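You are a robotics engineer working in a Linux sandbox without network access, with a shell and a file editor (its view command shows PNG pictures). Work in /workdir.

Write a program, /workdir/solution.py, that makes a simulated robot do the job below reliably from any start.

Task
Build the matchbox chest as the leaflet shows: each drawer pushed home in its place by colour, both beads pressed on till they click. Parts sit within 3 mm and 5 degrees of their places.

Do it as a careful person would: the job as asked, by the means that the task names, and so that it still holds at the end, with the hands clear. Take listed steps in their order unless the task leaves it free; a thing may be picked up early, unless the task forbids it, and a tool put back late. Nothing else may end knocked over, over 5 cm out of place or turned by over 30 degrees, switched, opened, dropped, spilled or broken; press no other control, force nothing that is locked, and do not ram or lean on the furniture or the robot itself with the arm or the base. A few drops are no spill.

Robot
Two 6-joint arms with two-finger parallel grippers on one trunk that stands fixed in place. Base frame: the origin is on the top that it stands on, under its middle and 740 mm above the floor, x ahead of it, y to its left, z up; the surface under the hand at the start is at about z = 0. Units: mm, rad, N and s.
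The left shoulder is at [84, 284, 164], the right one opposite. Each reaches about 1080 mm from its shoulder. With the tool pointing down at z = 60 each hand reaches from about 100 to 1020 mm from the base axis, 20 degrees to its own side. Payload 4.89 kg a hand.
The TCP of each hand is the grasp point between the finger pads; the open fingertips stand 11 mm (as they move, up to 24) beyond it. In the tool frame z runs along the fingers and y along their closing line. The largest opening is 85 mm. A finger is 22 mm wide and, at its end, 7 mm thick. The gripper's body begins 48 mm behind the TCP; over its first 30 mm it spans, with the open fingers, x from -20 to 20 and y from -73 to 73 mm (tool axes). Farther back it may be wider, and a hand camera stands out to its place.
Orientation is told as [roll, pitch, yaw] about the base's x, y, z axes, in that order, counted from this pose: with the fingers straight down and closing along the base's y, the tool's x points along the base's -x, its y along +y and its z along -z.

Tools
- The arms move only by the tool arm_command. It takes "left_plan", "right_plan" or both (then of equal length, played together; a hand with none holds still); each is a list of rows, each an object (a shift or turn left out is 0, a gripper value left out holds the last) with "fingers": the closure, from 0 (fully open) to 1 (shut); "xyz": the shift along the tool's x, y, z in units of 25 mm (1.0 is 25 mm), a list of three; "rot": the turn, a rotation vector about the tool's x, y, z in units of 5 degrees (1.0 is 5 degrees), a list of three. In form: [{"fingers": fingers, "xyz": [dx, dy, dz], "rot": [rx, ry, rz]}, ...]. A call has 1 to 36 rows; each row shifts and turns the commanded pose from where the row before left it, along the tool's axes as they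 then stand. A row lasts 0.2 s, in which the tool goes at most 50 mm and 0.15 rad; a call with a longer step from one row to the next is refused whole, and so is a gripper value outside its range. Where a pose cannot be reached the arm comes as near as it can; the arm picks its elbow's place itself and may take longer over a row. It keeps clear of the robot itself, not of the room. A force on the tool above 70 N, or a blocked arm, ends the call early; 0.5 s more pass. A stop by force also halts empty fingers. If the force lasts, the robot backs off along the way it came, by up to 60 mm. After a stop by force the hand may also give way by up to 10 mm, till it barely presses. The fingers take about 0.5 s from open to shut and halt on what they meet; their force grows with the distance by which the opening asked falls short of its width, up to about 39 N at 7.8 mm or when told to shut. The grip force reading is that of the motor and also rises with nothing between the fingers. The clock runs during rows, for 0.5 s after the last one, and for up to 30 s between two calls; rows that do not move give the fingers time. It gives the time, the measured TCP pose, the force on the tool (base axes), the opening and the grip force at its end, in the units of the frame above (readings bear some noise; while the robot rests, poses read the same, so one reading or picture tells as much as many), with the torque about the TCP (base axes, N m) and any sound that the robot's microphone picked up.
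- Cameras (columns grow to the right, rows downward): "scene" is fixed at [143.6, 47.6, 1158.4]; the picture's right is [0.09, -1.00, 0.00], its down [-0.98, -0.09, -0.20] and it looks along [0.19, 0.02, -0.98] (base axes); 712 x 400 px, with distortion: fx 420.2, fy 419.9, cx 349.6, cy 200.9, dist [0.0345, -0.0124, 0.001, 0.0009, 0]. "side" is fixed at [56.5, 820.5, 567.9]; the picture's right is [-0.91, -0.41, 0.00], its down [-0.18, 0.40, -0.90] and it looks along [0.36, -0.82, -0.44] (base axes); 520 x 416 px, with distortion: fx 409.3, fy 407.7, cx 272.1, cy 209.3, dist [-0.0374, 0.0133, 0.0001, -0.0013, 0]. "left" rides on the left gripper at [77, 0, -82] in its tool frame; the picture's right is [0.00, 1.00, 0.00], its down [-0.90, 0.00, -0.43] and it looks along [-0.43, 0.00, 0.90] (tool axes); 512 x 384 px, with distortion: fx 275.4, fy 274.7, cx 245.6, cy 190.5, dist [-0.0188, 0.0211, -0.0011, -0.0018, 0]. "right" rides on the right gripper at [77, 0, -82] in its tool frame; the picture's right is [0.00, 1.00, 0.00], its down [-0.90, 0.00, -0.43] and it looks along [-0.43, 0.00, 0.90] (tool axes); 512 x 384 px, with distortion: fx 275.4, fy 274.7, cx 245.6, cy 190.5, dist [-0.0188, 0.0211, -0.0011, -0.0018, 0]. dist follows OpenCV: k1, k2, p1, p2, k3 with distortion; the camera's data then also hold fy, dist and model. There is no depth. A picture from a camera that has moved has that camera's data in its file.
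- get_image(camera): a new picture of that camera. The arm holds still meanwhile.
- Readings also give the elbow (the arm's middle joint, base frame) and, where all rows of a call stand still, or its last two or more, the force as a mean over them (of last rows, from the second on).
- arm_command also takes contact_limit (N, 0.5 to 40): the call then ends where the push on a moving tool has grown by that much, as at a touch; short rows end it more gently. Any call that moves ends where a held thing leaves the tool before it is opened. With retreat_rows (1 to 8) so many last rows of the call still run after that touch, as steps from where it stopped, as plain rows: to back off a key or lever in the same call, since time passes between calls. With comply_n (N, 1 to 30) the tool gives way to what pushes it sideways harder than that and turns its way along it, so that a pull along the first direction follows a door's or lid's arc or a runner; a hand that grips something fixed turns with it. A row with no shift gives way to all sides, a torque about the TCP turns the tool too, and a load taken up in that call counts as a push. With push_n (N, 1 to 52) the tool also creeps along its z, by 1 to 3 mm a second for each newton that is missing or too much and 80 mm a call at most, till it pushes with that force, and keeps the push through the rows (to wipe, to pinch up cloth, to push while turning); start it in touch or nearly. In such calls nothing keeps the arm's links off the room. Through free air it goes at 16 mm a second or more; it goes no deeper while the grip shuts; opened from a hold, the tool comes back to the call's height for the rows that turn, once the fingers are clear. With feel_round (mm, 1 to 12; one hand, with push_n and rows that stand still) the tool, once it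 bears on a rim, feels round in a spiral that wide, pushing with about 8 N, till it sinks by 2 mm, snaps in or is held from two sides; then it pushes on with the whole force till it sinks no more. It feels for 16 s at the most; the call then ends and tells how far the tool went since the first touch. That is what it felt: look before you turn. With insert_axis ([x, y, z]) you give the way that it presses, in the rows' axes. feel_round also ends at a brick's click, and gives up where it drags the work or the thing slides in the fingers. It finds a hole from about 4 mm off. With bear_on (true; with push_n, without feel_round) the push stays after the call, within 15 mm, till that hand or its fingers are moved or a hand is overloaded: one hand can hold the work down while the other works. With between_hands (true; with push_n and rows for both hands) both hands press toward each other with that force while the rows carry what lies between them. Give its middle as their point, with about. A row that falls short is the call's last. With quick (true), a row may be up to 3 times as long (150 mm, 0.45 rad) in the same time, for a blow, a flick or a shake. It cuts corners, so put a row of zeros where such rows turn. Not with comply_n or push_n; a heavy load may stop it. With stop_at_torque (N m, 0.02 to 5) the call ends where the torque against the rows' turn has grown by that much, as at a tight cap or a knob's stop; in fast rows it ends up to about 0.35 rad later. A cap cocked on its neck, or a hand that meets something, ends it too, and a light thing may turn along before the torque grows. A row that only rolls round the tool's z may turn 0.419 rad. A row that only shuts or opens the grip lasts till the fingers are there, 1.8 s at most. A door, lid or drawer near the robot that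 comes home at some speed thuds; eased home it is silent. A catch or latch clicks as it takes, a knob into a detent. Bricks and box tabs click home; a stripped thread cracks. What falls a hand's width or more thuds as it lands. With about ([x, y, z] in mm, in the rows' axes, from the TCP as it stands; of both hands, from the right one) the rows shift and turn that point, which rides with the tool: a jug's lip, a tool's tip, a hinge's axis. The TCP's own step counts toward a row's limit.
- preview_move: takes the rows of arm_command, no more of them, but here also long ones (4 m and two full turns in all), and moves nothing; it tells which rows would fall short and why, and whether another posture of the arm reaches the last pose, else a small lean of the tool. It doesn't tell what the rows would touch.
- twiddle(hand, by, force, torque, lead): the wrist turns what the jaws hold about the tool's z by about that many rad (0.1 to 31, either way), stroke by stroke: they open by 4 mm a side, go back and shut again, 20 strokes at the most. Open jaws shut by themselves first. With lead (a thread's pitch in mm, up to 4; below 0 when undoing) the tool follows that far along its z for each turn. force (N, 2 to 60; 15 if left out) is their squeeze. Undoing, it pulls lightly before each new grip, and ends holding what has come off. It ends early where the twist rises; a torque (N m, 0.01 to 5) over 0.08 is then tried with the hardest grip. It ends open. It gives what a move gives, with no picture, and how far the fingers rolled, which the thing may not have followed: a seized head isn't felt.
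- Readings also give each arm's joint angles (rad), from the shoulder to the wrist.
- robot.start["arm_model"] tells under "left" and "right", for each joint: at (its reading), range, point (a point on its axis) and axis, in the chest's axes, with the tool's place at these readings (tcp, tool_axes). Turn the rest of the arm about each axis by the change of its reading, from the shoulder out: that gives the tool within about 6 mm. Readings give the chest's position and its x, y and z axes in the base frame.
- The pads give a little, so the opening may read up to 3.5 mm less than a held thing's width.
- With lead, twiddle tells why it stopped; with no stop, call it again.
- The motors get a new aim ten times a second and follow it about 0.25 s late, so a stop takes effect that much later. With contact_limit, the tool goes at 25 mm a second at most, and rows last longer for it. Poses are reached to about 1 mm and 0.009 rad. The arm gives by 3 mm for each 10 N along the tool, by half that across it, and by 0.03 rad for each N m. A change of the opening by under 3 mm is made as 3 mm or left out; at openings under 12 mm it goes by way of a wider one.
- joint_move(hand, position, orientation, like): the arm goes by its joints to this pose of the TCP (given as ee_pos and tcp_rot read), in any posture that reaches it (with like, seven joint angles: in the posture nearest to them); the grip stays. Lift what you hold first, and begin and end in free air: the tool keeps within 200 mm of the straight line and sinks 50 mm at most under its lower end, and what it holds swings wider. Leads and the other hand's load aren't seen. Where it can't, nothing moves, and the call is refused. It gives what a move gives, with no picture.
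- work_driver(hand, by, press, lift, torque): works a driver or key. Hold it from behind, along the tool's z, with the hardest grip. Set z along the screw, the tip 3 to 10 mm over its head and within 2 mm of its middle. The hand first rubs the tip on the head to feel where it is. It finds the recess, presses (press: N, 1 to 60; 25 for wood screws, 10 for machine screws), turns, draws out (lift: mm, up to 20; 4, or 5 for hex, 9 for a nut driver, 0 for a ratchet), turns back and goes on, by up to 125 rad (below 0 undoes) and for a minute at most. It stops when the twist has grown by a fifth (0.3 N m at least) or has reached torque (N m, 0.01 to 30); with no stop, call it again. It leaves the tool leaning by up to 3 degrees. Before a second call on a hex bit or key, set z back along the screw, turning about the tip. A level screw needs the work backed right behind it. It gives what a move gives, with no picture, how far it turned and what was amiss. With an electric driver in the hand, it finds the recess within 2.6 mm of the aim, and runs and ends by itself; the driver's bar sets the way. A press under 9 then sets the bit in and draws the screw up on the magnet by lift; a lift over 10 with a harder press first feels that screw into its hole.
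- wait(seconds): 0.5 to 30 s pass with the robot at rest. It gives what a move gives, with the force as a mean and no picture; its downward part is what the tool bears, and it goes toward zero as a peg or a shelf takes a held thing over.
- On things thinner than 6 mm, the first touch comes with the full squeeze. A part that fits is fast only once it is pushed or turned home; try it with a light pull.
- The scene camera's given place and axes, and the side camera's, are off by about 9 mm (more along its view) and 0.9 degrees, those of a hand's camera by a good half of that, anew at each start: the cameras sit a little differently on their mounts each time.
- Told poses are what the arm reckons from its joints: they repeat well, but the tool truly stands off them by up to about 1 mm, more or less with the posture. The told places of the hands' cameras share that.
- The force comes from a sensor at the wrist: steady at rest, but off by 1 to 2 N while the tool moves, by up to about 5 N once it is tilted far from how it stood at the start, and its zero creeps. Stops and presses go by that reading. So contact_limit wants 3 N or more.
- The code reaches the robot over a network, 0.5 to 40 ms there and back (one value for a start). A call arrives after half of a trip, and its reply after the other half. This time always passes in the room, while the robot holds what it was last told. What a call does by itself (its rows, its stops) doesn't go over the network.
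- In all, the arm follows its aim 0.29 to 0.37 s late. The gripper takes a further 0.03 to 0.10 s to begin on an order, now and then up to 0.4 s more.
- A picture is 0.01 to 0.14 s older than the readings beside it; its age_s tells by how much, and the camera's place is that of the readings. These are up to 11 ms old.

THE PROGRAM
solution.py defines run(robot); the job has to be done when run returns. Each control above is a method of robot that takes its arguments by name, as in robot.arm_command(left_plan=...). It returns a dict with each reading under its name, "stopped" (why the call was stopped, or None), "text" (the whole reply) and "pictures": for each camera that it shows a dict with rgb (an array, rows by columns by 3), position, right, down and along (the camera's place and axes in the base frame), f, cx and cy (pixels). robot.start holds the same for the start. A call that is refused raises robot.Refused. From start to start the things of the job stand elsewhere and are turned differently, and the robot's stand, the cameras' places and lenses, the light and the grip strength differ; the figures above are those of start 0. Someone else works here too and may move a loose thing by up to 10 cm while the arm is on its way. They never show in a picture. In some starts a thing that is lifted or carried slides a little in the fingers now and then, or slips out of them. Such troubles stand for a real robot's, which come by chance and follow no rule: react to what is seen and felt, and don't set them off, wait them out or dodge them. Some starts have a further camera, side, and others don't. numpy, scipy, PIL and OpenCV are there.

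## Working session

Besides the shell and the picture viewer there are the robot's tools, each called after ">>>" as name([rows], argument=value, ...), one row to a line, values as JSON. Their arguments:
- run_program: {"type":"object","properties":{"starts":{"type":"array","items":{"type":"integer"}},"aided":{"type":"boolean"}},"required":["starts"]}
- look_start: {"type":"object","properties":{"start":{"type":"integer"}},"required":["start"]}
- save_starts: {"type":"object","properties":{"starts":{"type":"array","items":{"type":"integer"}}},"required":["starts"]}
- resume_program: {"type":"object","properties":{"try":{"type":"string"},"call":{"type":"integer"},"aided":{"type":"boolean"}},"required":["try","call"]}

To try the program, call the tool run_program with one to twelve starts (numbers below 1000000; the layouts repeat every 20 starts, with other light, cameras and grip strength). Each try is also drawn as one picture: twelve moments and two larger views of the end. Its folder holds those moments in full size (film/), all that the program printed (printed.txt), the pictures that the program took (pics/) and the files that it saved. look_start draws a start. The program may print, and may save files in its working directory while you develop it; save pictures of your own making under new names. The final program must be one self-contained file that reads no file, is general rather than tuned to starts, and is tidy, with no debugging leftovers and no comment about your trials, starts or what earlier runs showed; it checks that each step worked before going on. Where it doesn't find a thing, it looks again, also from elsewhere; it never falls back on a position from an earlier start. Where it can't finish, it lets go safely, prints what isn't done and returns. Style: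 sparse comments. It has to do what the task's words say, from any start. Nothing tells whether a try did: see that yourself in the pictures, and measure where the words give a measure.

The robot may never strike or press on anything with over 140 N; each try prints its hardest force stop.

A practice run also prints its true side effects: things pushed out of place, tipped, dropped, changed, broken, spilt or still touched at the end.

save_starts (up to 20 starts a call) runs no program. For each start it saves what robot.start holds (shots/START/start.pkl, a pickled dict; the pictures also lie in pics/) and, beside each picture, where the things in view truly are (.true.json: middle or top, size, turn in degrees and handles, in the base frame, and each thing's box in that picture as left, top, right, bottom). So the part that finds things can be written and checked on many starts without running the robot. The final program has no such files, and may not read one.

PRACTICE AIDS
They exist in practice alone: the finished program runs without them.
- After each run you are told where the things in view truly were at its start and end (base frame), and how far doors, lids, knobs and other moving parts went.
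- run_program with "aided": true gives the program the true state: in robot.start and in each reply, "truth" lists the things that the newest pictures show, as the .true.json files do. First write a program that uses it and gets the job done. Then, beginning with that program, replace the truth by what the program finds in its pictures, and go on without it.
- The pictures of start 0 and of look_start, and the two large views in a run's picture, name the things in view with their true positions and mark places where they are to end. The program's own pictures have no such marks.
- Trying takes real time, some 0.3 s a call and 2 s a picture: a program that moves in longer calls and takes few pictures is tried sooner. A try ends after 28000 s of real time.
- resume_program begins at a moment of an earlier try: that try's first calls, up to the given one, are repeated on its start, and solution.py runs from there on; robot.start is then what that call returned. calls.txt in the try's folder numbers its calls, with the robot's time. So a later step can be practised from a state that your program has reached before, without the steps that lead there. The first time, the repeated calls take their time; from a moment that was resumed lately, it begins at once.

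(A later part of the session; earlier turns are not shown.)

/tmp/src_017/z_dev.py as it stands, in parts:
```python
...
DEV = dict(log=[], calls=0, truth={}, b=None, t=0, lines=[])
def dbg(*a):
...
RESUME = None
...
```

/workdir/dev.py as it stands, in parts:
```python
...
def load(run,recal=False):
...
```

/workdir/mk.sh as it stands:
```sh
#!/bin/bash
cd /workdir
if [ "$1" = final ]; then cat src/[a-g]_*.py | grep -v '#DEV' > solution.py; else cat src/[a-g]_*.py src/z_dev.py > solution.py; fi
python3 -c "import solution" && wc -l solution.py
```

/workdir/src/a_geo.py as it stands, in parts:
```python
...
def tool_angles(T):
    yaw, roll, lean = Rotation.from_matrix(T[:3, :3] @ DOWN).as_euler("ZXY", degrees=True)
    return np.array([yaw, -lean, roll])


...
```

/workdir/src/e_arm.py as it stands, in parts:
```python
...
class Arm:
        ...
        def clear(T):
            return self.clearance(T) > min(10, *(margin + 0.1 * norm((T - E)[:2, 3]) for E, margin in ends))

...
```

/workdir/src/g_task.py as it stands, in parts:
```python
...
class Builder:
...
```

```bash
cd /workdir && sed -n 341,700p src/g_task.py; cat src/z_dev.py; cat show.sh rs.py x.sh x/drop.py dev.py; ls; ls runs 2>/dev/null | tail -20
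```

```text
        arm.fingers(take.opening)
        arm.move(arm.T @ shift(z=-50))
        return False

    def drag(self, part):
        """Draw a part that no grip fits round into the open, under the shut fingertips."""
        points = apply(part.T, part.shape.skin)
        low, high = points[:, 2].min(), points[:, 2].max()
        things = [thing for thing in self.world.others(part) + self.world.fixed + self.world.robot
                  if apply(thing.T, thing.shape.corners)[:, 2].max() > low + 4]

        def room(way):
            gaps = [min(solid.distance(apply(inv(thing.T), points + k * way)).min()
                        for thing in things for solid in thing.shape.solids) for k in (0, 0.3, 0.6, 1)]
            return gaps[-1] - 100 * (min(gaps) < min(0, gaps[0]) - 1)

        way = max(40 * RING, key=room)
        for arm, lean, yaw in product(self.nearest(part.middle), (0, 20, -20), ALL_ROUND[::3]):
            tool = tool_pose((*part.middle[:2], high), yaw, lean) @ shift(z=-tip_length(0))
            self.use(arm).fingers(0)
            if min(arm.clearance(T, 0, part) for T in (tool, shift(*way) @ tool)) > 2.4 and arm.reaches(tool):
                arm.travel(shift(z=15) @ tool)
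                if arm.feel((low - high - 17) * Z, 3):
                    arm.feel(-1.2 * Z, 10)
                    arm.feel(way, 15)
                arm.move(shift(z=45) @ arm.T)
                dbg('dragged', part, way.round(), yaw, lean)  #DEV
                return self.recover([part])
        raise Trouble(f"the {part.name} is out of reach")

    def look_in_hand(self, arm):
        """See whether the part has slid down between the fingers, and how it has turned."""
        part, view = arm.held, arm.picture()
        closing = abs(arm.hold[1, :3]) > 0.7
        give = np.r_[np.where(closing, 0.3, 3), np.where(closing, 3, 0.2)]
        seen, best = part.T, 0.12
        for reaches in ((2, 1.5, 1), (5, 2, 1), (10, 4, 2, 1)):
            T, share = fit(part, part.T, [view], (), reaches, give)
            d = inv(part.T) @ T  #DEV
            if share > best + 0.1: dbg('in hand', part.name, reaches[0], (apply(d, part.shape.middle) - part.shape.middle).round(2), np.degrees(turn_between(np.eye(4), d)).round(2), round(share, 2))  #DEV
            if share > best + 0.1 and (apply(T, part.shape.middle) - part.middle)[2] < 2.5:
                seen, best = T, share
        if norm(apply(seen, part.shape.middle) - part.middle) > 1.6 or gap(seen, part.T)[1] > 2.2:
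            dbg('SLID')  #DEV
            arm.carries_at(seen)

    def touch_rim(self, arm, seat, spin):
        """Feel how low a small part hangs in the fingers, by setting it on the rim beside its hole."""
        part = arm.held
        arm.move(seat.short_of_home(seat.rim + 13) @ spin @ shift(*seat.fitting.beside) @ inv(arm.hold), contact_limit=7)
        if arm.feel(-17 * Z, 3):
            sunk = (part.T - seat.short_of_home(seat.rim))[2, 3]
            dbg('rim', part.name, round(sunk, 2), arm.force)  #DEV
            if abs(sunk) > 1.5:
                arm.carries_at(shift(z=-sunk) @ part.T)
        arm.move(shift(z=9) @ arm.T)

    def withdraw(self, arm):
        arm.let_go(min(85, arm.opening + 10))
        arm.move(arm.T @ shift(z=-45))

    def put_down(self, arm, spot):
        arm.travel(shift(z=22) @ spot @ inv(arm.hold))
        if FITTINGS[arm.held.shape].beside is None:
            self.look_in_hand(arm)
            arm.move(shift(z=15) @ spot @ inv(arm.hold), contact_limit=7)
        arm.feel((spot[2, 3] - arm.held.T[2, 3] - 2.5) * Z, 4)
        self.withdraw(arm)

    def set_aside(self, arm):
        """Put down what the hand holds, upright if it can be."""
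        part = arm.held
        for spot in (spot for tipped in part.shape.lies for spot in self.spots(arm, part, tipped)):
            tool = spot @ inv(arm.hold)
            if self.can_put_down(arm, part, tool, arm.width) and arm.reaches(tool) and arm.go(shift(z=22) @ tool):
                return self.put_down(arm, spot)
        arm.unload()

    def hand_over(self, giver):
        """Pass a crest that was lifted lying flat to the other hand, which takes it by its faces."""
        part, taker = giver.held, self.partner(giver)
        up, ahead = (np.array([0, -giver.sign, z]) / np.sqrt(2) for z in (1, -1))
        ahead *= np.sign(giver.hold[2, 0])
        giver.travel(pose(HANDOVER, np.c_[ahead, np.cross(up, ahead), up]) @ inv(giver.hold))
        grip = min((grip for grip in GRIPS[CREST] if grip.tool[2, 2] < -0.99),
                   key=lambda grip: abs(taker.wind(part.T @ grip.tool)))
        tool = part.T @ grip.tool
        taker.fingers(25)
        taker.travel(tool @ shift(z=-50))
        taker.move(tool, contact_limit=5)
        if not taker.grab(part, inv(grip.tool), grip.width):
            self.withdraw(taker)
            taker.park()
            raise Trouble(f"the other hand didn't get hold of the {part.name}")
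        self.arm = taker
        self.withdraw(giver)
        giver.park()

    def insert(self, arm, part, seat, spin):
        """Bring the held part to its seat and slide it in as far as the fingers allow."""
        fitting, entry, home = seat.fitting, seat.entry, seat.home @ spin
        way, across = seat.home[:3, :3] @ fitting.way, np.cross(fitting.way, Y)
        arm.travel(shift(*-way * (entry + 14)) @ home @ inv(arm.hold))
        for nudge in NUDGES:
            if nudge == (0, 0) and fitting.beside is None:
                self.look_in_hand(arm)
            elif nudge == (0, 0):
                self.touch_rim(arm, seat, spin)
            short = self.release(arm, part, seat, spin @ inv(arm.hold), arm.width)
            short = fitting.releases[-1] if short is None else short
            aside = np.multiply(nudge, fitting.steps) @ (across, Y) + 1.0 * Z * (part.shape is DRAWER)
            arm.settle(shift(*aside - way * entry) @ home @ inv(arm.hold), way)
            if part.shape is DRAWER:
                idle = arm.idle_force()
                if not arm.push(way * 8, idle):
                    arm.feel(way * (entry - short - 8), 4)
            else:
                arm.feel(way * (entry - short + 1.5), 7)
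            left = (home - part.T)[:3, 3] @ way
            dbg('insert', part.name, nudge, 'left', round(left, 2), 'short', short, (part.T - home)[:3, 3].round(2), arm.force)  #DEV
            if left < min(short + fitting.slack, seat.rim - 2.5):
                return True
            arm.move(shift(*-way * (entry + 4 - left)) @ arm.T)
        return False

    def press(self, arm, seat, part, forces):
        """Press a part down with the shut fingertips; tells whether it clicked."""
        top = (-12, 0, 9) if part.shape is TOP else part.shape.corners[:, 2].max() * Z
        pressed = tool_pose(apply(seat.home, top) + tip_length(0) * Z, 0)
        high = (part.T - seat.home)[2, 3] + 25
        arm.travel(shift(z=high) @ pressed)
        arm.fingers(0)
        arm.feel(-(high + 3) * Z, 6)
        dbg('touch', (arm.T - pressed)[2, 3], arm.force)  #DEV
        clicked, on_post = False, part.shape is not BEAD or (arm.T - pressed)[2, 3] < LOOSE_BEAD
        for force in forces if on_post else ():
            heard = arm.command([{}] * 6, push_n=force)["text"]
            dbg('press', force, (arm.T - pressed)[2, 3], arm.force)  #DEV
            clicked = "snap" in heard or "click" in heard
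            if clicked:
                break
        arm.move(shift(z=35) @ arm.T)
        return clicked

    def push_drawer(self, arm, seat, part):
        """Push the knob with the shut fingers, bit by bit, till the drawer bears against the chest."""
        way = seat.home[:3, 0]
        pushing = seat.home @ tool_pose((-37.3, 0, 10), 0, 10) @ shift(11, 0, 5 - tip_length(0))
        out = (seat.home - part.T)[:3, 3] @ way
        arm.travel(shift(*-way * (out + 18) + 30 * Z) @ pushing)
        arm.fingers(0)
        arm.move(shift(*-way * (out + 8)) @ pushing, contact_limit=7)
        idle = arm.idle_force()
        for stop in (*range(int(out) // 10 * 10, 0, -10), 2, -1, -2, -3):
            if arm.push(way * ((pushing - arm.aim)[:3, 3] @ way - stop), idle):
                break
        dbg('pushed', (arm.T - pushing)[:3, 3].round(2), arm.force)  #DEV
        arm.move(shift(*-way * 15) @ arm.T)

    def check(self, arm, seat, part, lean=0):
        """Look how far the part is from home; None if it isn't in the seat."""
        seat.part, part.placed, part.T = part, True, seat.home
        views = self.inspect(arm, seat, tool_pose((0, 0, 0), *np.add(seat.fitting.view, (0, lean))))
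        self.refit(views, seat, level=False)
        short = self.shortfall(seat, part, views)
        part.T = None if short is None else seat.short_of_home(short)
        if short is None or part.shape is BEAD and short > LOOSE_BEAD:
            seat.part, part.placed = None, False
            return None
        return short

    def finish(self, arm, seat):
        """Drive the part in the seat home and look that it is."""
        part = seat.part
        for attempt in range(6):
            sure = True
            if part.shape is DRAWER:
                self.push_drawer(arm, seat, part)
            elif part.shape is BEAD:
                sure = self.press(arm, seat, part, (25, 38, 50)) or attempt > 0
            elif attempt:
                self.press(arm, seat, part, (6 + 3 * attempt,))
            short = self.check(arm, seat, part)
            if short is None:
                arm.lost = (part, seat.home[:3, 3]) if part.T is None else None
                raise Trouble(f"the {part.name} is not in its seat")
            if short < (1.8 if attempt < 3 else 2.8) and sure:
                seat.done = True
                return
        raise Trouble(f"the {part.name} doesn't go home")

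    def retrieve(self, arm, seat):
        """Find the part that got away; it may have fallen into its seat."""
        (part, near), arm.lost = arm.lost, None
        part.tumbled = True
        arm.move(arm.T @ shift(z=-30))
        if part in seat.pool and norm((near - seat.home[:3, 3])[:2]) < 110:
            self.check(arm, seat, part, lean=10)
        if part.T is None:
            self.search(part, near)
        dbg('found again', part)  #DEV

    def install(self, part, seat):
        """One go at putting the part in the seat; with no seat, at moving it out of the way."""
        part.tries += 1
        if part.T is None and not self.search(part):
            raise Trouble(f"a {part.name} is not to be seen")
        if not self.examine(self.nearest(part.middle)[0], part):
            return
        plan = next(self.plans(part, seat), None)
        if not plan:
            return self.drag(part)
        arm, take, spin, spot = plan
        if spot is not None:
            dbg('staging', part.name, arm.side, tool_angles(take.start @ take.grip.tool).round(), tool_angles(spot @ take.grip.tool).round(), spot[:3, 3].round(), spot[2, 2].round(1))  #DEV
            if self.pick(arm, part, take):
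                self.hand_over(arm) if part.shape is CREST and spot[2, 2] < 0.5 else self.put_down(arm, spot)
            return
        tool = seat.home @ spin @ take.grip.tool
        dbg('plan', arm.side, 'cost', round(take.grip.cost, 1), take.opening, tool_angles(take.start @ take.grip.tool).round(), tool_angles(tool).round())  #DEV
        last = self.inspected
        fresh = last and last[0] is arm and gap(last[1], tool)[1] < 25 and gap(last[2].home, seat.home)[0] < 60
        self.refit(last[3] if fresh else self.inspect(arm, seat, tool), seat)
        if not self.pick(arm, part, take):
            return
        self.inspected = None
        if not self.insert(arm, part, seat, spin):
            raise Trouble(f"the {part.name} doesn't go in")
        self.withdraw(arm)
        seat.part, part.placed = part, True

    def effort(self, part):
        take = part.T is not None and next(self.takes(self.nearest(part.middle)[0], part), None)
        return 10 * part.tries + (take.grip.cost if take else 30)

    def step(self, seat):
        """Do the next thing that the seat needs."""
        if self.arm.held:
            self.set_aside(self.arm)
        elif self.arm.lost:
            self.retrieve(self.arm, seat)
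        elif seat.part:
            self.finish(self.arm, seat)
        else:
            blockers = self.blockers(seat)
            part = min(blockers or [part for part in seat.pool if not part.placed], key=self.effort)
            self.install(part, seat if part in seat.pool and len(blockers) < 2 else None)

    def fill(self, seat):
        troubles = Counter()
        for _ in range(24):
            if seat.done or not self.arm.held and max(troubles.values(), default=0) > 3:
                break
            try:
                self.step(seat)
            except (Trouble, self.robot.Refused) as trouble:
                dbg('TROUBLE', trouble)  #DEV
                if not troubles[str(trouble)]:
                    print(f"{seat.name}: {trouble}")
                troubles[str(trouble)] += 1

    def review(self):
        """Look the whole chest over for what has come loose."""
        middle = self.seats[-3]
        views = self.inspect(self.right, middle, tool_pose((0, 0, 0), 0, 30))
        self.refit(views, middle, level=False)
        for seat in self.seats[4:]:
            if seat.done:
                short = self.shortfall(seat, seat.part, views)
                if short is None or short > 2.2:
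                    short = self.check(self.right, seat, seat.part)
                seat.done = short is not None and short < 2.2

    def build(self):
        self.survey()
        for seat in self.seats:
            if checkpoint(self, seat): continue  #DEV
            self.fill(seat)
            if not seat.done and seat in self.seats[:4]:
                return
        dbg('===== review')  #DEV
        self.review()
        for seat in self.seats:
            self.fill(seat)

    def leave(self):
        """Put down what is still held, and take the hands away."""
        for arm in self.arms:
            with suppress(Trouble, self.robot.Refused):
                if arm.held:
                    self.set_aside(arm)
            for action in (arm.unload, arm.park):
                with suppress(Trouble, self.robot.Refused):
                    action()


def run(robot):
    builder = Builder(robot)
    try:
        builder.build()
    except (Trouble, robot.Refused) as trouble:
        print(trouble)
    builder.leave()
    missing = [seat.name for seat in builder.seats if not seat.done]
    print(f"Not done: {', '.join(missing)}." if missing else "The chest is built.")


import pickle, traceback, time, os
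DEV = dict(log=[], calls=0, truth={}, b=None, t=0, lines=[])
def dbg(*a):
    out = []
    for x in a:
        if isinstance(x, Part):
            if x.T is None: x = f'{x.name} None'
            else:
                c = apply(x.T, (x.shape.corners.min(0) + x.shape.corners.max(0)) / 2)
                x = f"{x.name} {c.round(1)} y{wrap(heading(x.T) - 90):.0f} t{np.degrees(np.arccos(np.clip(x.T[2, 2], -1, 1))):.0f}"
        out.append(str(x).replace('np.float64', '').replace('\n', ' / '))
    DEV['lines'].append(f"[{DEV['calls']} {DEV['t']:.0f}s p{len(DEV['log'])}] " + ' '.join(out))
class Spy:
    def __init__(s, r): s.r = r; s.start = r.start; s.Refused = r.Refused
    def __getattr__(s, name):
        def call(**k):
            o = getattr(s.r, name)(**k); DEV['calls'] += 1; DEV['t'] = o.get('time_s', DEV['t'])
            for l in o['text'].split('\n'):
                if l.startswith('heard'): dbg('HEARD', l[:120])
            if o.get('stopped') and 'as much as was asked' not in o['stopped']: dbg('STOPPED', o['stopped'][:160])
            if name == 'get_image':
                b = DEV['b']; arm = [a for a in b.arms if a.side == k['camera']][0]
                p = dict(o['pictures'][arm.side]); p['rgb'] = cv2.imencode('.webp', p['rgb'], [cv2.IMWRITE_WEBP_QUALITY, 101])[1]
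                DEV['log'].append(dict(pic=p, cam=arm.side, T=arm.T, opening=arm.width + 2 if arm.held else arm.opening, held=b.world.loose.index(arm.held) if arm.held else None,
                    parts=[(None if q.T is None else q.T.copy(), q.placed) for q in [b.world.plinth] + b.world.loose], truth=o.get('truth'), call=DEV['calls']))
            return o
        return call
RESUME = None
def checkpoint(b, seat):
    DEV['step'] = DEV.get('step', -1) + 1
    if RESUME and DEV['step'] < RESUME['step']: return True
    dbg('=====', DEV['step'], seat.name); w = b.world
    DEV.setdefault('checks', {})[DEV['step']] = dict(step=DEV['step'], call=DEV['calls'], cams=[(a.camera.correction, a.camera.cast) for a in b.arms], board=w.board, leaflet=w.leaflet,
        parts=[(q.T, q.placed, q.tumbled) for q in [w.plinth] + w.loose], seats=[w.loose.index(s.part) if s.part else None for s in b.seats])
_survey = Builder.survey
def _resume(b):
    if not RESUME: return _survey(b)
    w = b.world
    for a, (c, k) in zip(b.arms, RESUME['cams']): a.camera.correction, a.camera.cast = c, k
    w.plinth.T = RESUME['board']; w.lay_out(np.zeros((0, 3))); w.leaflet = RESUME['leaflet']
    for q, x in zip([w.plinth] + w.loose, RESUME['parts']): q.T, q.placed, q.tumbled = x
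    for s, i in zip(b.seats, RESUME['seats']): s.part, s.done = None if i is None else w.loose[i], i is not None
    b.arm = max(b.arms, key=lambda a: gap(a.T, a.home)[0])
Builder.survey = _resume
_init = Builder.__init__
def _new(s, r): _init(s, r); DEV['b'] = s
Builder.__init__ = _new
_run = run
def run(robot):
    t0 = time.process_time()
    try: _run(Spy(robot))
    except Exception: dbg('CRASH', traceback.format_exc()[-900:]); print(DEV['lines'][-1][-200:])
    dbg('cpu', round(time.process_time() - t0))
    open('dbg.txt', 'w').write('\n'.join(DEV['lines']) + '\n')
    pickle.dump(DEV.get('checks'), open('checks.pkl', 'wb'))
    pickle.dump(dict(log=DEV['log'], cams={a.side: (a.camera.correction, a.camera.cast) for a in DEV['b'].arms}), open('log.pkl', 'wb'))
#!/bin/bash
# brief digest of runs
for r in "$@"; do for d in /workdir/runs/$r*; do echo "## $(basename $d)"; grep -a "DROP\|TROUBLE\|CRASH\|lost\|again\|STOPPED\|staging\|not gripped\|cpu\|None\|HEARD.*\(thud\|crack\)\|insert.*(-\?[12], \|insert.*, -\?[12])" $d/dbg.txt | cut -c1-${W:-170}; done; done
import pickle,sys,glob,os
run=sorted(glob.glob(f'/workdir/runs/{sys.argv[1]}*'))[0];c=pickle.load(open(run+'/checks.pkl','rb'))[int(sys.argv[2])]
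os.system('./mk.sh');open('solution.py','a').write(f"\nRESUME = pickle.loads({pickle.dumps(c)!r})\n"+(open(sys.argv[3]).read() if len(sys.argv)>3 else ''));print(os.path.basename(run),'call',c['call'])
#!/bin/bash
cd /workdir; cat src/[a-g]_*.py src/z_dev.py $1 > solution.py; python3 -c "import solution"
RNG = None
_follow, _insert = Arm.follow, Builder.insert
def insert(b, arm, part, seat, spin):
    global RNG
    if RNG is None: RNG = np.random.default_rng(int(abs(b.robot.start['left_ee_pos'][0]) * 10 + abs(b.robot.start['right_ee_pos'][1]) * 1000))
    seen = DEV.setdefault('dropped', [])
    if part not in seen:
        seen.append(part)
        DEV['arm'] = RNG.random() < (1 if part.shape in (CREST,) else 0.7 if part.shape is BEAD else 0.5)
    return _insert(b, arm, part, seat, spin)
def follow(arm, stops, **options):
    if not (DEV.get('arm') and arm.held): return _follow(arm, stops, **options)
    DEV['arm'] = False
    rows = arm.rows(arm.path([arm.stop(arm.aim), *stops]))[:33]
    k = int(RNG.integers(0, len(rows)))
    part = arm.held; rows = (rows + [{}, {}, {}])[:k + 3]; rows[k] = dict(rows[k], fingers=float(max(0, 1 - (arm.width + 12) / 85)))
    arm.command(rows)
    dbg('FORCED DROP', part, k, len(rows))
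    arm.held, arm.lost, part.T = None, (part, part.middle), None
    raise Trouble(f"the {part.name} was dropped")
Arm.follow, Builder.insert = follow, insert
import pickle,glob,os,sys,time
exec(''.join(open(f'/workdir/src/{n}.py').read() for n in ('a_geo','b_parts','c_vision','d_world','e_arm','f_grips','g_task')))
def dbg(*a):pass
from mont import mont
SH={'storey':(STOREY,'wood'),'top':(TOP,'brown'),'crest':(CREST,'warm'),'bead':(BEAD,'yellow'),'drawer':(DRAWER,None),'plinth':(PLINTH,'brown')}
def load(run,recal=False):
    L=pickle.load(open(run+'/log.pkl','rb'));cams={n:Camera() for n in('left','right')};V=[]
    for o in L:
        v=View(o['pictures'][o['cam']],cams[o['cam']],o['T'],o['opening']);v.tag=o['tag'];v.side=o['cam'];v.thing=o.get('thing');V.append(v)
    f=run+'/cal2.pkl'
    if recal or not os.path.exists(f):
        out={}
        for n,c in cams.items():
            pts=calibrate(c,[v for v in V if v.side==n and v.tag=='cal']);out[n]=(c.correction,c.cast,pts)
        pickle.dump(out,open(f,'wb'))
    out=pickle.load(open(f,'rb'))
    for n,c in cams.items():c.correction,c.cast,c.cloud=out[n]
    return V,cams
def truth_part(t,V):
    k=t['name'].split()[-1];sh,col=SH[k];c=(sh.corners.min(0)+sh.corners.max(0))/2
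    T=shift(*t['centre'])@turn('z',t['yaw']+90)@shift(*-c)
    p=Part(k,sh,col);p.T=T;p.tilt=t['tilt']
    if col is None:
        sc={c:sum(float(sample(v.signal(c),v.project(p.middle[None,None])[0])[0,0]) for v in V) for c in('red','green','blue')};p.colour=max(sc,key=sc.get)
    return p
def draw(p,T,v,others=(),k=3,pad=14,size=None,reach=1):
    ch,ow=visible_edges(p,T,v,others);px=v.project(apply(T,p.shape.corners))[0]
    lo=np.maximum(px.min(0)-pad,0).astype(int);hi=np.minimum(px.max(0)+pad,[511,383]).astype(int)
    if size:k=size/max(hi-lo)
    im=cv2.resize(np.ascontiguousarray(v.rgb[lo[1]:hi[1],lo[0]:hi[0],::-1]),None,fx=k,fy=k,interpolation=cv2.INTER_CUBIC)
    if len(ch):
        off,con,g=measure_edges(p,T,v,ch,ow,reach);q=v.project(apply(T,p.shape.point[ch]))[0]
        for a,o,c in zip(q,off,con):
            cv2.circle(im,tuple((((a-lo+.5)*k-.5)*4).round().astype(int)),5,(255,0,255) if c<.15 else (0,255,0) if abs(o)<.7 else (0,0,255),-1,cv2.LINE_AA,2)
    return np.ascontiguousarray(im[::-1,::-1])
RUNS=sorted(glob.glob('/workdir/runs/00[89]*'))
def rect(v,T,o,ex,ey,ru,rv,k=6,grid=10,gain=1):
    u,w=np.meshgrid(np.arange(ru[0],ru[1],1/k),np.arange(rv[0],rv[1],1/k))
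    P=apply(T,np.array(o,float)+u[...,None]*np.array(ex,float)+w[...,None]*np.array(ey,float))
    im=cv2.remap(v.rgb[...,::-1].copy(),v.project(P)[0].astype(np.float32),None,cv2.INTER_CUBIC)
    im=np.clip(im*float(gain),0,255).astype(np.uint8)
    for a in range(int(np.ceil(ru[0]/grid))*grid,int(ru[1]),grid):
        x=int(round((a-ru[0])*k));cv2.putText(im,str(a),(x-8,10),0,.35,(255,255,0),1)
        for b in range(int(np.ceil(rv[0]/grid))*grid,int(rv[1]),grid):
            cv2.drawMarker(im,(x,int(round((b-rv[0])*k))),(255,255,0),cv2.MARKER_CROSS,4,1)
    for b in range(int(np.ceil(rv[0]/grid))*grid,int(rv[1]),grid):cv2.putText(im,str(b),(0,int((b-rv[0])*k)+3),0,.35,(255,255,0),1)
    return im
def load2(run):
    run=sorted(glob.glob(f'/workdir/runs/{run}*'))[0] if not run.startswith('/') else run
    D=pickle.load(open(run+'/log.pkl','rb'));cams={}
    for n,(c,k) in D['cams'].items():cams[n]=Camera();cams[n].correction,cams[n].cast=c,k
    V=[]
    for o in D['log']:
        p=dict(o['pic']);p['rgb']=cv2.imdecode(p['rgb'],1)
        v=View(p,cams[o['cam']],o['T'],o['opening']);v.o=o;v.side=o['cam'];V.append(v)
    return V,cams
def world_at(v):
    W=World()
    for q,(T,pl) in zip([W.plinth]+W.loose,v.o['parts']):q.T,q.placed=T,pl
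    if W.plinth.T is not None:W.lay_out(np.zeros((0,3)))
    return W
def full(v,W=None,k=1):
    im=cv2.resize(np.ascontiguousarray(v.rgb[...,::-1]),None,fx=k,fy=k,interpolation=cv2.INTER_CUBIC)
    for p in (W.others() if W else ()):
        ch,ow=visible_edges(p,p.T,v,W.others(p))
        for a in v.project(apply(p.T,p.shape.point[ch]))[0]:cv2.circle(im,tuple((((a+.5)*k-.5)*4).round().astype(int)),3,(255,0,255),-1,cv2.LINE_AA,2)
    return np.ascontiguousarray(im[::-1,::-1])
ba.py
base.py
cal0_left.npy
cal0_right.npy
crop.py
dev.py
ed.py
explore1.py
explore2.py
explore3.py
explore4.py
explore5.py
explore6.py
geo.py
lay.py
mk.sh
mont.py
pics
rs.py
runs
shots
show.sh
solution.py
src
start0
stats.py
t1.py
t10.py
t11.py
t12.py
t13.py
t14.py
t15.py
t16.py
t17.py
t18.py
t19.py
t2.py
t20.py
t21.py
t22.py
t3.py
t4.py
t5.py
t6.py
t7.py
t8.py
t9.py
tr.py
v
x
x.sh
010_start0
011_start0
012_start0
013_start0
014_start0
015_start0
016_start1
016_start2
016_start4
016_start6
017_start1
017_start12
017_start3
017_start4
017_start6
017_start9
018_start10
018_start5
018_start7
018_start8
```

```bash
cd /workdir && awk '/===== 4/,/===== 7/' runs/018_start7/dbg.txt | cut -c1-170 | head -80; ls runs/018_start7 | head -20
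```

```text
[441 609s p103] ===== 4 left bead
[447 618s p104] reach right [ 178. -139.   77.  180.   20.    0.] (row 3: the arm would meet the robot's body; short by 0.0 mm and 0.105
[451 626s p105] reach right [ 186. -147.   77.  -90.   20.    0.] (row 6: the arm would meet the robot's body; short by 0.0 mm and 0.087
[456 637s p106] reach right [ 186. -131.   77.   90.   20.    0.] (row 9: the arm would meet the robot's body; short by 2.0 mm and 0.297
[459 645s p107] bore 1.0
[459 645s p107] best bead [(0.74)]
[459 645s p107] examined bead [ 186.8 -139.     8.1] y-90 t90 0.74 4
[461 645s p107] plan right cost 8.2 30 [ -0. -15.   0.] [120.  75.   0.]
[467 652s p109] chest [388.86 -71.13  12.08] -0.51 0.78
[467 652s p109] support [0. 0. 0.] -0.51 0.0
[470 658s p110] hover bead [ 0.15  0.2  -0.25] [0.35 0.  ] 0.75
[473 663s p110] down [-0.56  0.39  0.41] [-0.9 -0.6  0.1]
[478 668s p110] FORCED DROP bead [ 187.1 -139.7  172.4] y-90 t90 1 4
[478 668s p110] TROUBLE the bead was dropped
[493 691s p114] bore 4.0
[493 691s p114] best bead [(0.74)]
[493 691s p114] found again bead [ 206.7 -139.2    8.2] y155 t180
[497 699s p115] reach right [ 238. -169.   82.  150.   14.   21.] (row 2: the arm would meet the robot's body; short by 2.0 mm and 0.14 
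[501 706s p116] reach right [ 239. -206.   88.  -90.   20.    0.] (row 8: the arm would meet the robot's body; short by 3.0 mm and 0.297
[506 716s p117] reach right [ 239. -190.   88.   90.   20.    0.] (row 7: the arm would meet the robot's body; short by 1.0 mm and 0.157
[509 724s p118] bore 0.0
[509 724s p118] best bead [(0.88)]
[509 724s p118] examined bead [ 239.4 -197.2   20.6] y-90 t0 0.88 4
[511 724s p118] plan right cost 0.0 30 [30. -0.  0.] [-1. -0.  0.]
[520 733s p121] chest [388.79 -70.32  13.9 ] -0.4 0.62
[520 733s p121] support [-0.05  0.01  0.  ] -0.42 0.65
[523 737s p122] hover bead [-0.1   0.31 -0.02] [0.33 0.  ] 0.98
[526 742s p122] down [ 0.16 -0.43 -0.17] [-0.3  0.2  0.4]
[531 747s p122] FORCED DROP bead [ 260.6 -169.8  105.1] y-65 t0 0 3
[531 747s p122] TROUBLE the bead was dropped
[545 766s p126] bore 0.0
[545 766s p126] best bead [(0.83)]
[545 766s p126] found again bead [ 238.8 -197.3   20.6] y-90 t0
[549 772s p127] reach right [ 238. -169.   82.  150.   14.   21.] (row 2: the arm would meet the robot's body; short by 2.0 mm and 0.14 
[553 779s p128] reach right [ 239. -205.   88.  -90.   20.    0.] (row 8: the arm would meet the robot's body; short by 3.0 mm and 0.314
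[558 789s p129] reach right [ 239. -189.   88.   90.   20.    0.] (row 7: the arm would meet the robot's body; short by 1.0 mm and 0.175
[561 797s p130] bore 0.0
[561 797s p130] best bead [(0.89)]
[561 797s p130] examined bead [ 238.7 -196.9   20.5] y-90 t0 0.89 4
[563 797s p130] plan right cost 0.0 30 [30.  0.  0.] [-0. -0.  0.]
[572 806s p133] chest [388.78 -70.4   13.75] -0.35 0.6
[572 806s p133] support [-0.08  0.    0.  ] -0.37 0.62
[575 809s p134] hover bead [0.22 0.39 0.03] [0.45 0.  ] 0.99
[578 815s p134] down [0.49 0.1  0.72] [ 0.3  0.3 -0.5]
[585 824s p134] rim bead 0.2 [-0.2  0.   0.5]
[588 828s p134] settle 0 [-0.4  0.4  0.2] 0.17
[589 830s p134] insert bead (0, 0) left 1.3 short 2 [0.1  0.26 1.3 ] [-0.2  0.8  3.7]
[595 838s p134] touch 1.0995837244846314 [-0.2  0.5  0.7]
[596 840s p134] HEARD heard: snap
[596 840s p134] press 25 -0.5004162755153914 [-2.2 -3.1 23.9]
[607 848s p137] chest [388.35 -69.59  14.42] -0.02 0.68
[607 848s p137] support [-0.   -0.01  0.  ] -0.01 0.74
[607 848s p137] verify bead 0 [ 0.87 -0.07 -0.92] 0.1 0.95
[607 848s p137] ===== 5 right bead
[618 867s p140] reach right [ 207. -131.   76.   90.   20.    0.] (row 8: the arm would meet the robot's body; short by 0.0 mm and 0.087
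[621 875s p141] bore 2.82
[621 875s p141] best bead [(0.83)]
[621 875s p141] examined bead [ 206.4 -139.2    8.3] y12 t180 0.83 4
[625 882s p141] staging bead right [  0. -15.  -0.] [-0. 26.  0.] [359. 100.  27.] -0.8
[628 907s p142] hover bead [ 0.06  0.31 -0.02] [0.32 0.  ] 0.53
[631 913s p142] down [ 0.87 -0.13  0.11] [-0.6 -0.4 -0.3]
[653 951s p146] bore 2.2
[653 951s p146] best bead [(0.73)]
[653 951s p146] examined bead [365.8 100.2  21.1] y-108 t139 0.73 4
[657 957s p146] staging bead left [-18. -19.   0.] [-0. 30.  0.] [366. 150.  20.] 0.0
[660 970s p147] hover bead [ 0.01 -0.2   0.06] [0.21 0.  ] 0.84
[663 975s p147] down [-0.3   0.19 -0.63] [-0.4 -0.1  0.7]
[684 1005s p151] bore 0.88
[684 1005s p151] best bead [(0.78)]
[684 1005s p151] examined bead [373.3 149.4  20.4] y-90 t90 0.78 4
[686 1005s p151] plan left cost 8.2 30 [ -0. -15.   0.] [-60.  75.  -0.]
[689 1014s p152] chest [388.14 -68.32  11.62] 0.49 0.77
[689 1014s p152] support [0. 0. 0.] 0.49 0.0
[692 1019s p153] hover bead [ 0.25  0.08 -0.03] [0.27 0.  ] 0.77
[695 1024s p153] down [ 0.68 -0.09 -0.61] [-0.8 -0.4  0.8]
[702 1036s p153] rim bead -0.11 [ 2.3 -1.3  2.5]
[705 1040s p153] settle 0 [-0.3  0.1  0.2] 0.23
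[706 1042s p153] insert bead (0, 0) left 2.09 short 3.5 [-0.34 -0.15  2.09] [ 1.7 -0.7  1.7]
[712 1052s p153] touch 0.8000000000000114 [-0.2 -1.   2.6]
[713 1053s p153] HEARD heard: snap
calls.txt
checks.pkl
dbg.txt
film
film.png
log.pkl
pics
printed.txt
solution.py
```

```bash
cd /workdir && grep -a "chest \[\|=====" runs/018_start7/dbg.txt | cut -c1-110; cat shots/7/pics/*scene*.true.json | python3 -c "
import json,sys
d=json.load(sys.stdin)
for t in (d if isinstance(d,list) else d.get('things',d)): 
    if 'plinth' in str(t.get('name')) or 'board' in str(t.get('name')): print(t)
"
```

```text
[98 116s p30] ===== 0 storey 1
[117 152s p35] chest [389.4  -69.78  11.39] 0.05 0.63
[139 178s p39] chest [389.59 -69.62   8.98] -0.13 0.27
[163 216s p45] chest [389.5  -69.79  11.6 ] 0.06 0.58
[206 273s p55] chest [389.42 -69.79  11.82] 0.09 0.64
[233 307s p60] chest [389.29 -69.55  12.26] 0.07 0.6
[233 307s p60] ===== 1 storey 2
[252 333s p65] chest [389.37 -69.6   12.63] 0.02 0.65
[279 373s p70] chest [390.06 -69.69  12.61] -0.31 0.56
[279 373s p70] ===== 2 storey 3
[298 399s p75] chest [390.05 -69.59  12.1 ] -0.33 0.52
[333 447s p80] chest [389.31 -70.14  12.17] -0.39 0.52
[333 447s p80] ===== 3 top
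[341 457s p82] chest [389.3  -70.14  12.17] -0.39 0.52
[363 485s p86] chest [389.58 -71.51  11.91] -0.38 0.12
[414 576s p98] chest [389.32 -70.1   12.29] -0.38 0.57
[441 609s p103] chest [389.8  -70.72  12.09] -0.4 0.71
[441 609s p103] ===== 4 left bead
[467 652s p109] chest [388.86 -71.13  12.08] -0.51 0.78
[520 733s p121] chest [388.79 -70.32  13.9 ] -0.4 0.62
[572 806s p133] chest [388.78 -70.4   13.75] -0.35 0.6
[607 848s p137] chest [388.35 -69.59  14.42] -0.02 0.68
[607 848s p137] ===== 5 right bead
[689 1014s p152] chest [388.14 -68.32  11.62] 0.49 0.77
[724 1062s p156] chest [386.17 -63.48  13.72] -0.06 0.47
[724 1062s p156] ===== 6 crest
[741 1080s p161] chest [387.   -62.77  11.87] -0.09 0.62
[783 1138s p171] chest [387.05 -62.75  11.85] -0.06 0.8
[812 1184s p175] chest [387.18 -63.05  11.93] -0.12 0.75
[812 1184s p175] ===== 7 blue drawer of storey 1
[864 1264s p190] chest [386.24 -62.59  12.54] -0.04 0.5
[912 1326s p195] chest [386.82 -62.62  12.53] 0.02 0.5
[912 1326s p195] ===== 8 green drawer of storey 1
[923 1339s p198] chest [386.82 -62.6   12.53] 0.04 0.5
[966 1405s p208] chest [386.75 -62.64  12.55] 0.06 0.51
[1010 1462s p213] chest [386.72 -62.75  12.65] 0.04 0.52
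[1010 1462s p213] ===== 9 red drawer of storey 2
[1041 1509s p221] chest [386.73 -62.74  12.65] 0.05 0.52
[1063 1540s p225] chest [386.63 -62.6   12.45] 0.11 0.5
[1088 1579s p231] chest [386.63 -62.6   12.45] 0.12 0.5
[1136 1648s p241] chest [387.22 -62.86  12.48] 0.12 0.55
[1182 1707s p246] chest [387.02 -62.81  12.5 ] 0.13 0.54
[1182 1707s p246] ===== 10 blue drawer of storey 2
[1217 1756s p252] chest [387.   -62.81  12.51] 0.13 0.54
[1261 1815s p257] chest [387.1  -62.7   12.53] 0.24 0.53
[1261 1815s p257] ===== 11 green drawer of storey 3
[1269 1825s p259] chest [387.09 -62.7   12.53] 0.24 0.53
[1313 1885s p264] chest [386.94 -62.64  12.68] 0.19 0.57
[1313 1885s p264] ===== 12 red drawer of storey 3
[1604 2357s p306] ===== review
[1613 2366s p309] chest [386.65 -61.45  12.56] 0.14 0.53
{'name': 'chest plinth', 'centre': [389.0, -70.0, 68.0], 'size': [148.0, 74.0, 112.0], 'yaw': -90.0, 'tilt': 0, 'foot_top_z': [12.0, 124.0], 'box': [332, 160, 391, 193]}
{'name': 'chest kit board', 'centre': [374.0, -70.0, 11.0], 'size': [840.0, 300.0, 21.0], 'yaw': -90.0, 'tilt': 0, 'foot_top_z': [0.0, 21.0], 'box': [192, 116, 523, 254]}
```

```bash
cd /workdir && sed -n '600,728p' runs/018_start7/calls.txt | cut -c1-150 | awk 'NR>85' ; awk '/===== 5/,/===== 7/' runs/018_start7/dbg.txt | cut -c1-150 | sed -n '26,45p'
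```

```text
685 1005.9 s preview_move
686 1005.9 s preview_move
687 1006.2 s preview_move
688 1014.1 s arm_command
689 1014.1 s get_image
690 1014.4 s preview_move
691 1019.0 s arm_command
692 1019.1 s get_image
693 1020.5 s arm_command
694 1021.7 s arm_command
695 1024.4 s arm_command
696 1025.5 s arm_command
697 1026.5 s arm_command
698 1027.8 s arm_command
699 1027.9 s preview_move
700 1032.8 s arm_command
701 1034.1 s arm_command
702 1035.9 s arm_command
703 1037.2 s arm_command
704 1038.4 s arm_command
705 1039.7 s arm_command
706 1041.6 s arm_command
707 1042.6 s arm_command
708 1044.1 s arm_command
709 1044.2 s preview_move
710 1048.2 s arm_command
711 1049.3 s arm_command
712 1051.5 s arm_command
713 1053.4 s arm_command
714 1054.7 s arm_command
715 1056.2 s arm_command
716 1056.2 s preview_move
717 1058.1 s arm_command
718 1058.1 s get_image
719 1058.2 s preview_move
720 1060.3 s arm_command
721 1060.3 s get_image
722 1060.5 s preview_move
723 1062.4 s arm_command
724 1062.4 s get_image
725 1063.0 s preview_move
726 1066.7 s arm_command
727 1066.7 s get_image
728 1066.9 s preview_move
[712 1052s p153] touch 0.8000000000000114 [-0.2 -1.   2.6]
[713 1053s p153] HEARD heard: snap
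[713 1053s p153] press 25 -1.1999999999999886 [-1.4  1.1 24.6]
[724 1062s p156] chest [386.17 -63.48  13.72] -0.06 0.47
[724 1062s p156] support [-0.12 -0.02 -0.  ] -0.04 0.83
[724 1062s p156] verify bead 0 [ 0.9   1.13 -0.71] 0.4 0.96
[724 1062s p156] ===== 6 crest
[730 1073s p158] best crest [(0.54)]
[730 1073s p158] examined crest [280.7 282.3  33. ] y-90 t0 0.54 2
[732 1073s p158] plan left cost 0.0 19.2 [-90.   0.   0.] [90. -0.  0.]
[741 1080s p161] chest [387.   -62.77  11.87] -0.09 0.62
[741 1080s p161] support [ 0.   -0.02 -0.  ] -0.09 0.83
[744 1087s p162] hover crest [ 0.13 -0.51  0.1 ] [0.54 0.1 ] 0.31
[747 1092s p162] down [ 0.37 -0.07 -0.18] [-0.6 -0.7  0.7]
[752 1097s p162] FORCED DROP crest [280.8 281.7 160.4] y-90 t1 0 3
[752 1097s p162] TROUBLE the crest was dropped
[766 1119s p166] best crest [(0.59)]
[766 1119s p166] found again crest [280.8 281.3  33. ] y-90 t1
[772 1130s p168] best crest [(0.53)]
[772 1130s p168] examined crest [280.6 282.3  33. ] y-90 t0 0.53 2
```

```bash
cd /workdir && ls x/ && cat > x/board.py <<'EOF'
_command = Arm.command
def command(arm, rows, **options):
    reply = _command(arm, rows, **options)
    o = arm.robot.r.get_image(camera='scene')
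    now = {t['name'].split()[-1]: np.r_[t['centre'][:2], t['yaw']] for t in o['truth'] if t['name'].split()[-1] in ('board', 'plinth')}
    last = DEV.setdefault('board', {})
    for k, v in now.items():
        if k not in last or abs(v - last[k]).max() > 0.25:
            dbg('MOVED', k, v, arm.side, arm.T[:3, 3].round(), tool_angles(arm.T).round(), len(rows), options, [f.name for f in traceback.extract_stack()[-6:-1]], reply[f'{arm.side}_elbow'])
            last[k] = v
    return reply
Arm.command = command
_checkpoint = checkpoint
def checkpoint(b, seat):
    return _checkpoint(b, seat) or DEV['step'] > RESUME['step']
Builder.review = lambda b: b.seats.clear()
EOF
python3 rs.py 018_start7 5 x/board.py
```

```text
a.py
drop.py
1722 solution.py
018_start7 call 607
```

>>> resume_program(try="018_start7", call=607, aided=true)

```text
start 7: the program ran to its end; ended at 1139 s after 261 calls; force stops 0; side effects: none; picture: runs/019_start7/film.png
truly, at the start (base frame, mm): chest storey middle [474.0, 125.0, 26.0], turned -90.0 degrees; matchbox drawer middle [447.0, -238.0, 22.0], turned -96.0 degrees; matchbox drawer middle [439.0, -312.0, 22.0], turned -90.0 degrees; chest storey middle [386.0, 114.0, 26.0], turned 77.0 degrees; matchbox drawer middle [464.0, -423.0, 22.0], turned 88.0 degrees; matchbox drawer middle [314.0, -220.0, 22.0], turned -90.0 degrees; chest storey middle [218.0, 127.0, 25.0], turned -163.0 degrees; matchbox drawer middle [302.0, -312.0, 22.0], turned -149.0 degrees; matchbox drawer middle [301.0, -465.0, 22.0], turned -4.0 degrees; chest top middle [484.0, 308.0, 17.0], turned 124.0 degrees; crest middle [284.0, 275.0, 33.0], turned -90.0 degrees; corner bead middle [186.0, -139.0, 8.0], turned 90.0 degrees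; corner bead middle [239.0, -197.0, 20.0], turned -44.0 degrees; chest kit leaflet middle [637.0, -58.0, 133.0], turned -90.0 degrees; chest plinth middle [389.0, -70.0, 68.0], turned -90.0 degrees; chest kit board middle [374.0, -70.0, 11.0], turned -90.0 degrees
truly, at the end (base frame, mm): chest storey middle [389.0, -69.0, 38.0], turned -90.0 degrees; matchbox drawer middle [447.0, -237.0, 22.0], turned -96.0 degrees; matchbox drawer middle [439.0, -312.0, 22.0], turned -90.0 degrees; chest storey middle [389.0, -70.0, 92.0], turned -90.0 degrees; matchbox drawer middle [464.0, -423.0, 22.0], turned 88.0 degrees; matchbox drawer middle [314.0, -220.0, 22.0], turned -90.0 degrees; chest storey middle [389.0, -69.0, 65.0], turned 90.0 degrees; matchbox drawer middle [302.0, -311.0, 22.0], turned -149.0 degrees; matchbox drawer middle [301.0, -465.0, 22.0], turned -4.0 degrees; chest top middle [389.0, -70.0, 110.0], turned -90.0 degrees; crest middle [284.0, 276.0, 33.0], turned -90.0 degrees; corner bead middle [389.0, -127.0, 122.0], turned 69.0 degrees; corner bead middle [389.0, -12.0, 122.0], turned -73.0 degrees; beech block middle [284.0, -645.0, 14.0], turned -90.0 degrees; stain bottle middle [164.0, -632.0, 39.0], turned -90.0 degrees
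right bead: the left arm was stopped in row 4 (left hand): the arm was blocked (forearm on something outside); the commanded pose is now the measured one
The chest is built.
```

```bash
cd /workdir && cut -c1-260 runs/019_start7/dbg.txt
```

```text
[0 0s p0] ===== 5 right bead
[2 852s p0] MOVED board [374. -70. -90.] right [ 214. -139.   76.] [-0. 20.  0.] 11 {} ['examine', '<genexpr>', 'look', 'go', 'follow'] [-7.8, -486.0, 578.0]
[2 852s p0] MOVED plinth [389. -70. -90.] right [ 214. -139.   76.] [-0. 20.  0.] 11 {} ['examine', '<genexpr>', 'look', 'go', 'follow'] [-7.8, -486.0, 578.0]
[11 867s p3] reach right [ 207. -131.   76.   90.   20.    0.] (row 9: the arm would meet the robot's body; short by 1.0 mm and 0.14 
[14 875s p4] bore 3.34
[14 875s p4] best bead [(0.79)]
[14 875s p4] examined bead [ 206.6 -139.2    8.1] y-22 t180 0.79 4
[18 882s p4] staging bead right [  0. -15.  -0.] [-0. 26.  0.] [359. 100.  27.] -0.8
[21 905s p5] hover bead [-0.03  0.22 -0.03] [0.23 0.  ] 0.48
[24 910s p5] down [-0.92  0.2   0.33] [-0.5 -0.2 -0.5]
[46 950s p9] bore 2.0
[46 950s p9] best bead [(0.74)]
[46 950s p9] examined bead [364.3  98.4  21.1] y-78 t139 0.74 4
[50 956s p9] staging bead left [ 12. -19.  -0.] [-0. 30.  0.] [306. 100.  20.] 0.0
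[53 970s p10] hover bead [ 0.34 -0.1   0.21] [0.41 0.  ] 0.86
[56 976s p10] down [ 0.42 -0.59 -0.84] [-0.6 -0.5  0.4]
[77 1010s p14] bore 1.0
[77 1010s p14] best bead [(0.75)]
[77 1010s p14] examined bead [313.7  96.2  20.4] y-90 t90 0.75 4
[79 1010s p14] plan left cost 8.2 30 [ -0. -15.  -0.] [-60.  75.  -0.]
[82 1019s p15] chest [388.64 -68.51  11.79] 0.44 0.78
[82 1019s p15] support [0. 0. 0.] 0.44 0.0
[85 1024s p16] hover bead [ 0.34 -0.06  0.06] [0.35 0.  ] 0.79
[88 1029s p16] down [0.2  0.25 0.44] [-1.  -0.4  1.1]
[95 1041s p16] rim bead 0.41 [ 1.5 -0.8  2.1]
[98 1045s p16] settle 0 [ 0.2 -0.4  0.5] 0.16
[99 1046s p16] insert bead (0, 0) left 3.01 short 5 [-0.14 -0.18  3.01] [ 1.4 -1.   2.2]
[101 1050s p16] STOPPED stopped in row 4 (left hand): the arm was blocked (forearm on something outside); the commanded pose is now the measured one
[101 1050s p16] MOVED plinth [389. -69. -90.] left [366. -90. 156.] [-60.  76.   1.] 4 {} ['step', 'install', 'withdraw', 'move', 'follow'] [258.0, 261.8, 504.9]
[101 1050s p16] TROUBLE the left arm was stopped in row 4 (left hand): the arm was blocked (forearm on something outside); the commanded pose is now the measured one
[117 1081s p20] bore 0.0
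[117 1081s p20] best bead [(0.88)]
[117 1081s p20] examined bead [ 389.1 -126.9  124.3] y-90 t0 0.88 4
[119 1081s p20] plan right cost 0.0 30 [30. -0.  0.] [ 0. -0.  0.]
[128 1090s p23] chest [388.46 -70.17  13.64] -0.29 0.61
[128 1090s p23] support [-0.05 -0.02 -0.  ] -0.27 0.75
[131 1093s p24] hover bead [ 0.    0.03 -0.01] [0.03 0.  ] 0.9
[134 1098s p24] down [-0.01 -0.07  0.35] [-0.2 -0.1 -0.4]
[141 1108s p24] rim bead 0.48 [-0.2  0.2 -0.5]
[146 1115s p24] settle 1 [ 0.1  0.1 -0. ] 0.21
[147 1116s p24] MOVED plinth [389. -70. -90.] right [ 389. -128.  144.] [-0.  0.  0.] 6 {'contact_limit': 7} ['fill', 'step', 'install', 'insert', 'feel'] [41.8, -420.1, 589.0]
[147 1116s p24] insert bead (0, 0) left 1.88 short 2 [0.53 0.24 1.88] [-0.4 -0.3  3.5]
[153 1124s p24] touch 1.3000493022691444 [-0.4 -0.6  1.2]
[154 1126s p24] HEARD heard: snap
[154 1126s p24] press 25 -0.499950697730867 [-3.1 -2.4 24.8]
[165 1136s p27] chest [388.95 -70.24  12.69] -0.22 0.79
[165 1136s p27] support [-0.18  0.   -0.  ] -0.23 0.71
[165 1136s p27] verify bead 0 [0.29 0.46 1.02] 0.4 0.92
[165 1136s p27] ===== 6 crest
[165 1136s p27] ===== 7 blue drawer of storey 1
[165 1136s p27] ===== 8 green drawer of storey 1
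[165 1136s p27] ===== 9 red drawer of storey 2
[165 1136s p27] ===== 10 blue drawer of storey 2
[165 1136s p27] ===== 11 green drawer of storey 3
[165 1136s p27] ===== 12 red drawer of storey 3
[165 1136s p27] ===== review
[167 1139s p27] cpu 42
```

```bash
cd /workdir && python3 -c "
import pickle,numpy as np
s=pickle.load(open('shots/7/start.pkl','rb'))
for side in ('left','right'):
    m=s['arm_model'][side]
    print(side, {k:v for k,v in m.items() if k!='joints'} if isinstance(m,dict) else type(m))
    for j in (m['joints'] if isinstance(m,dict) and 'joints' in m else []): print('  ',j)
    print(s[side+'_joint angles'], s[side+'_elbow'], s[side+'_ee_pos'])
"; ls runs/019_start7/pics | tail -130 | grep png | sed -n '20,34p' | tr '\n' ' '
```

```text
left {'at': [-0.1309, -0.07505, 0.0, 1.70135, 1.6256, 1.5701, -0.12776], 'range': [[-2.96706, 2.96706], [-1.65806, 1.95477], [0.0, 0.0], [0.03491, 2.86234], [-1.15192, 4.76475], [-2.96706, 2.96706], [-3.05433, 3.05433]], 'point': [[60.0, 420.0, 0.0], [78.0, 283.2, 0.0], [78.0, 283.2, 0.0], [29.3, 408.9, 423.8], [417.3, 460.0, 402.1], [433.9, 334.1, 402.1], [533.0, 347.0, 302.0]], 'axis': [[0.0, 0.0, -1.0], [-0.1305, 0.9914, 0.0], [0.0, 0.0, 0.0], [-0.1305, 0.9914, 0.0], [0.1305, -0.9914, 0.0], [0.9914, 0.1305, -0.0007], [0.0006, 0.0008, 1.0]], 'slides': [False, False, False, False, False, False, False], 'tcp': [532.9, 346.9, 160.0], 'tool_axes': [[-1.0, -0.0031, 0.0006], [-0.0031, 1.0, -0.0008], [-0.0006, -0.0008, -1.0]]}
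[-0.131, -0.075, 0.0, 1.702, 1.625, 1.571, -0.127] [29.1, 409.0, 588.0] [532.9, 346.9, 323.8]
right {'at': [0.26162, 0.10996, 0.0, 1.63468, 1.74568, 1.5708, 0.26145], 'range': [[-2.96706, 2.96706], [-1.65806, 1.95477], [0.0, 0.0], [0.03491, 2.86234], [-1.15192, 4.76475], [-2.96706, 2.96706], [-3.05433, 3.05433]], 'point': [[60.0, -420.0, 0.0], [24.3, -286.7, 0.0], [24.3, -286.7, 0.0], [103.3, -401.2, 422.5], [476.2, -301.3, 354.6], [443.3, -178.6, 354.6], [540.0, -152.7, 254.7]], 'axis': [[0.0, 0.0, 1.0], [-0.2587, 0.9659, 0.0], [0.0, 0.0, 0.0], [-0.2587, 0.9659, 0.0], [0.2587, -0.9659, 0.0], [-0.9659, -0.2587, -0.001], [0.001, 0.0003, -1.0]], 'slides': [False, False, False, False, False, False, False], 'tcp': [540.2, -152.7, 112.7], 'tool_axes': [[-1.0, -0.0002, -0.001], [-0.0002, 1.0, 0.0003], [0.001, 0.0003, -1.0]]}
[0.262, 0.11, 0.0, 1.635, 1.745, 1.571, 0.262] [103.0, -400.9, 586.0] [540.0, -152.7, 276.8]
825_right.png 828_scene.png 829_right.png 832_scene.png 834_scene.png 835_right.png 838_scene.png 839_right.png 844_scene.png 845_right.png 848_scene.png 849_right.png 852_scene.png 853_right.png 856_scene.png 
```

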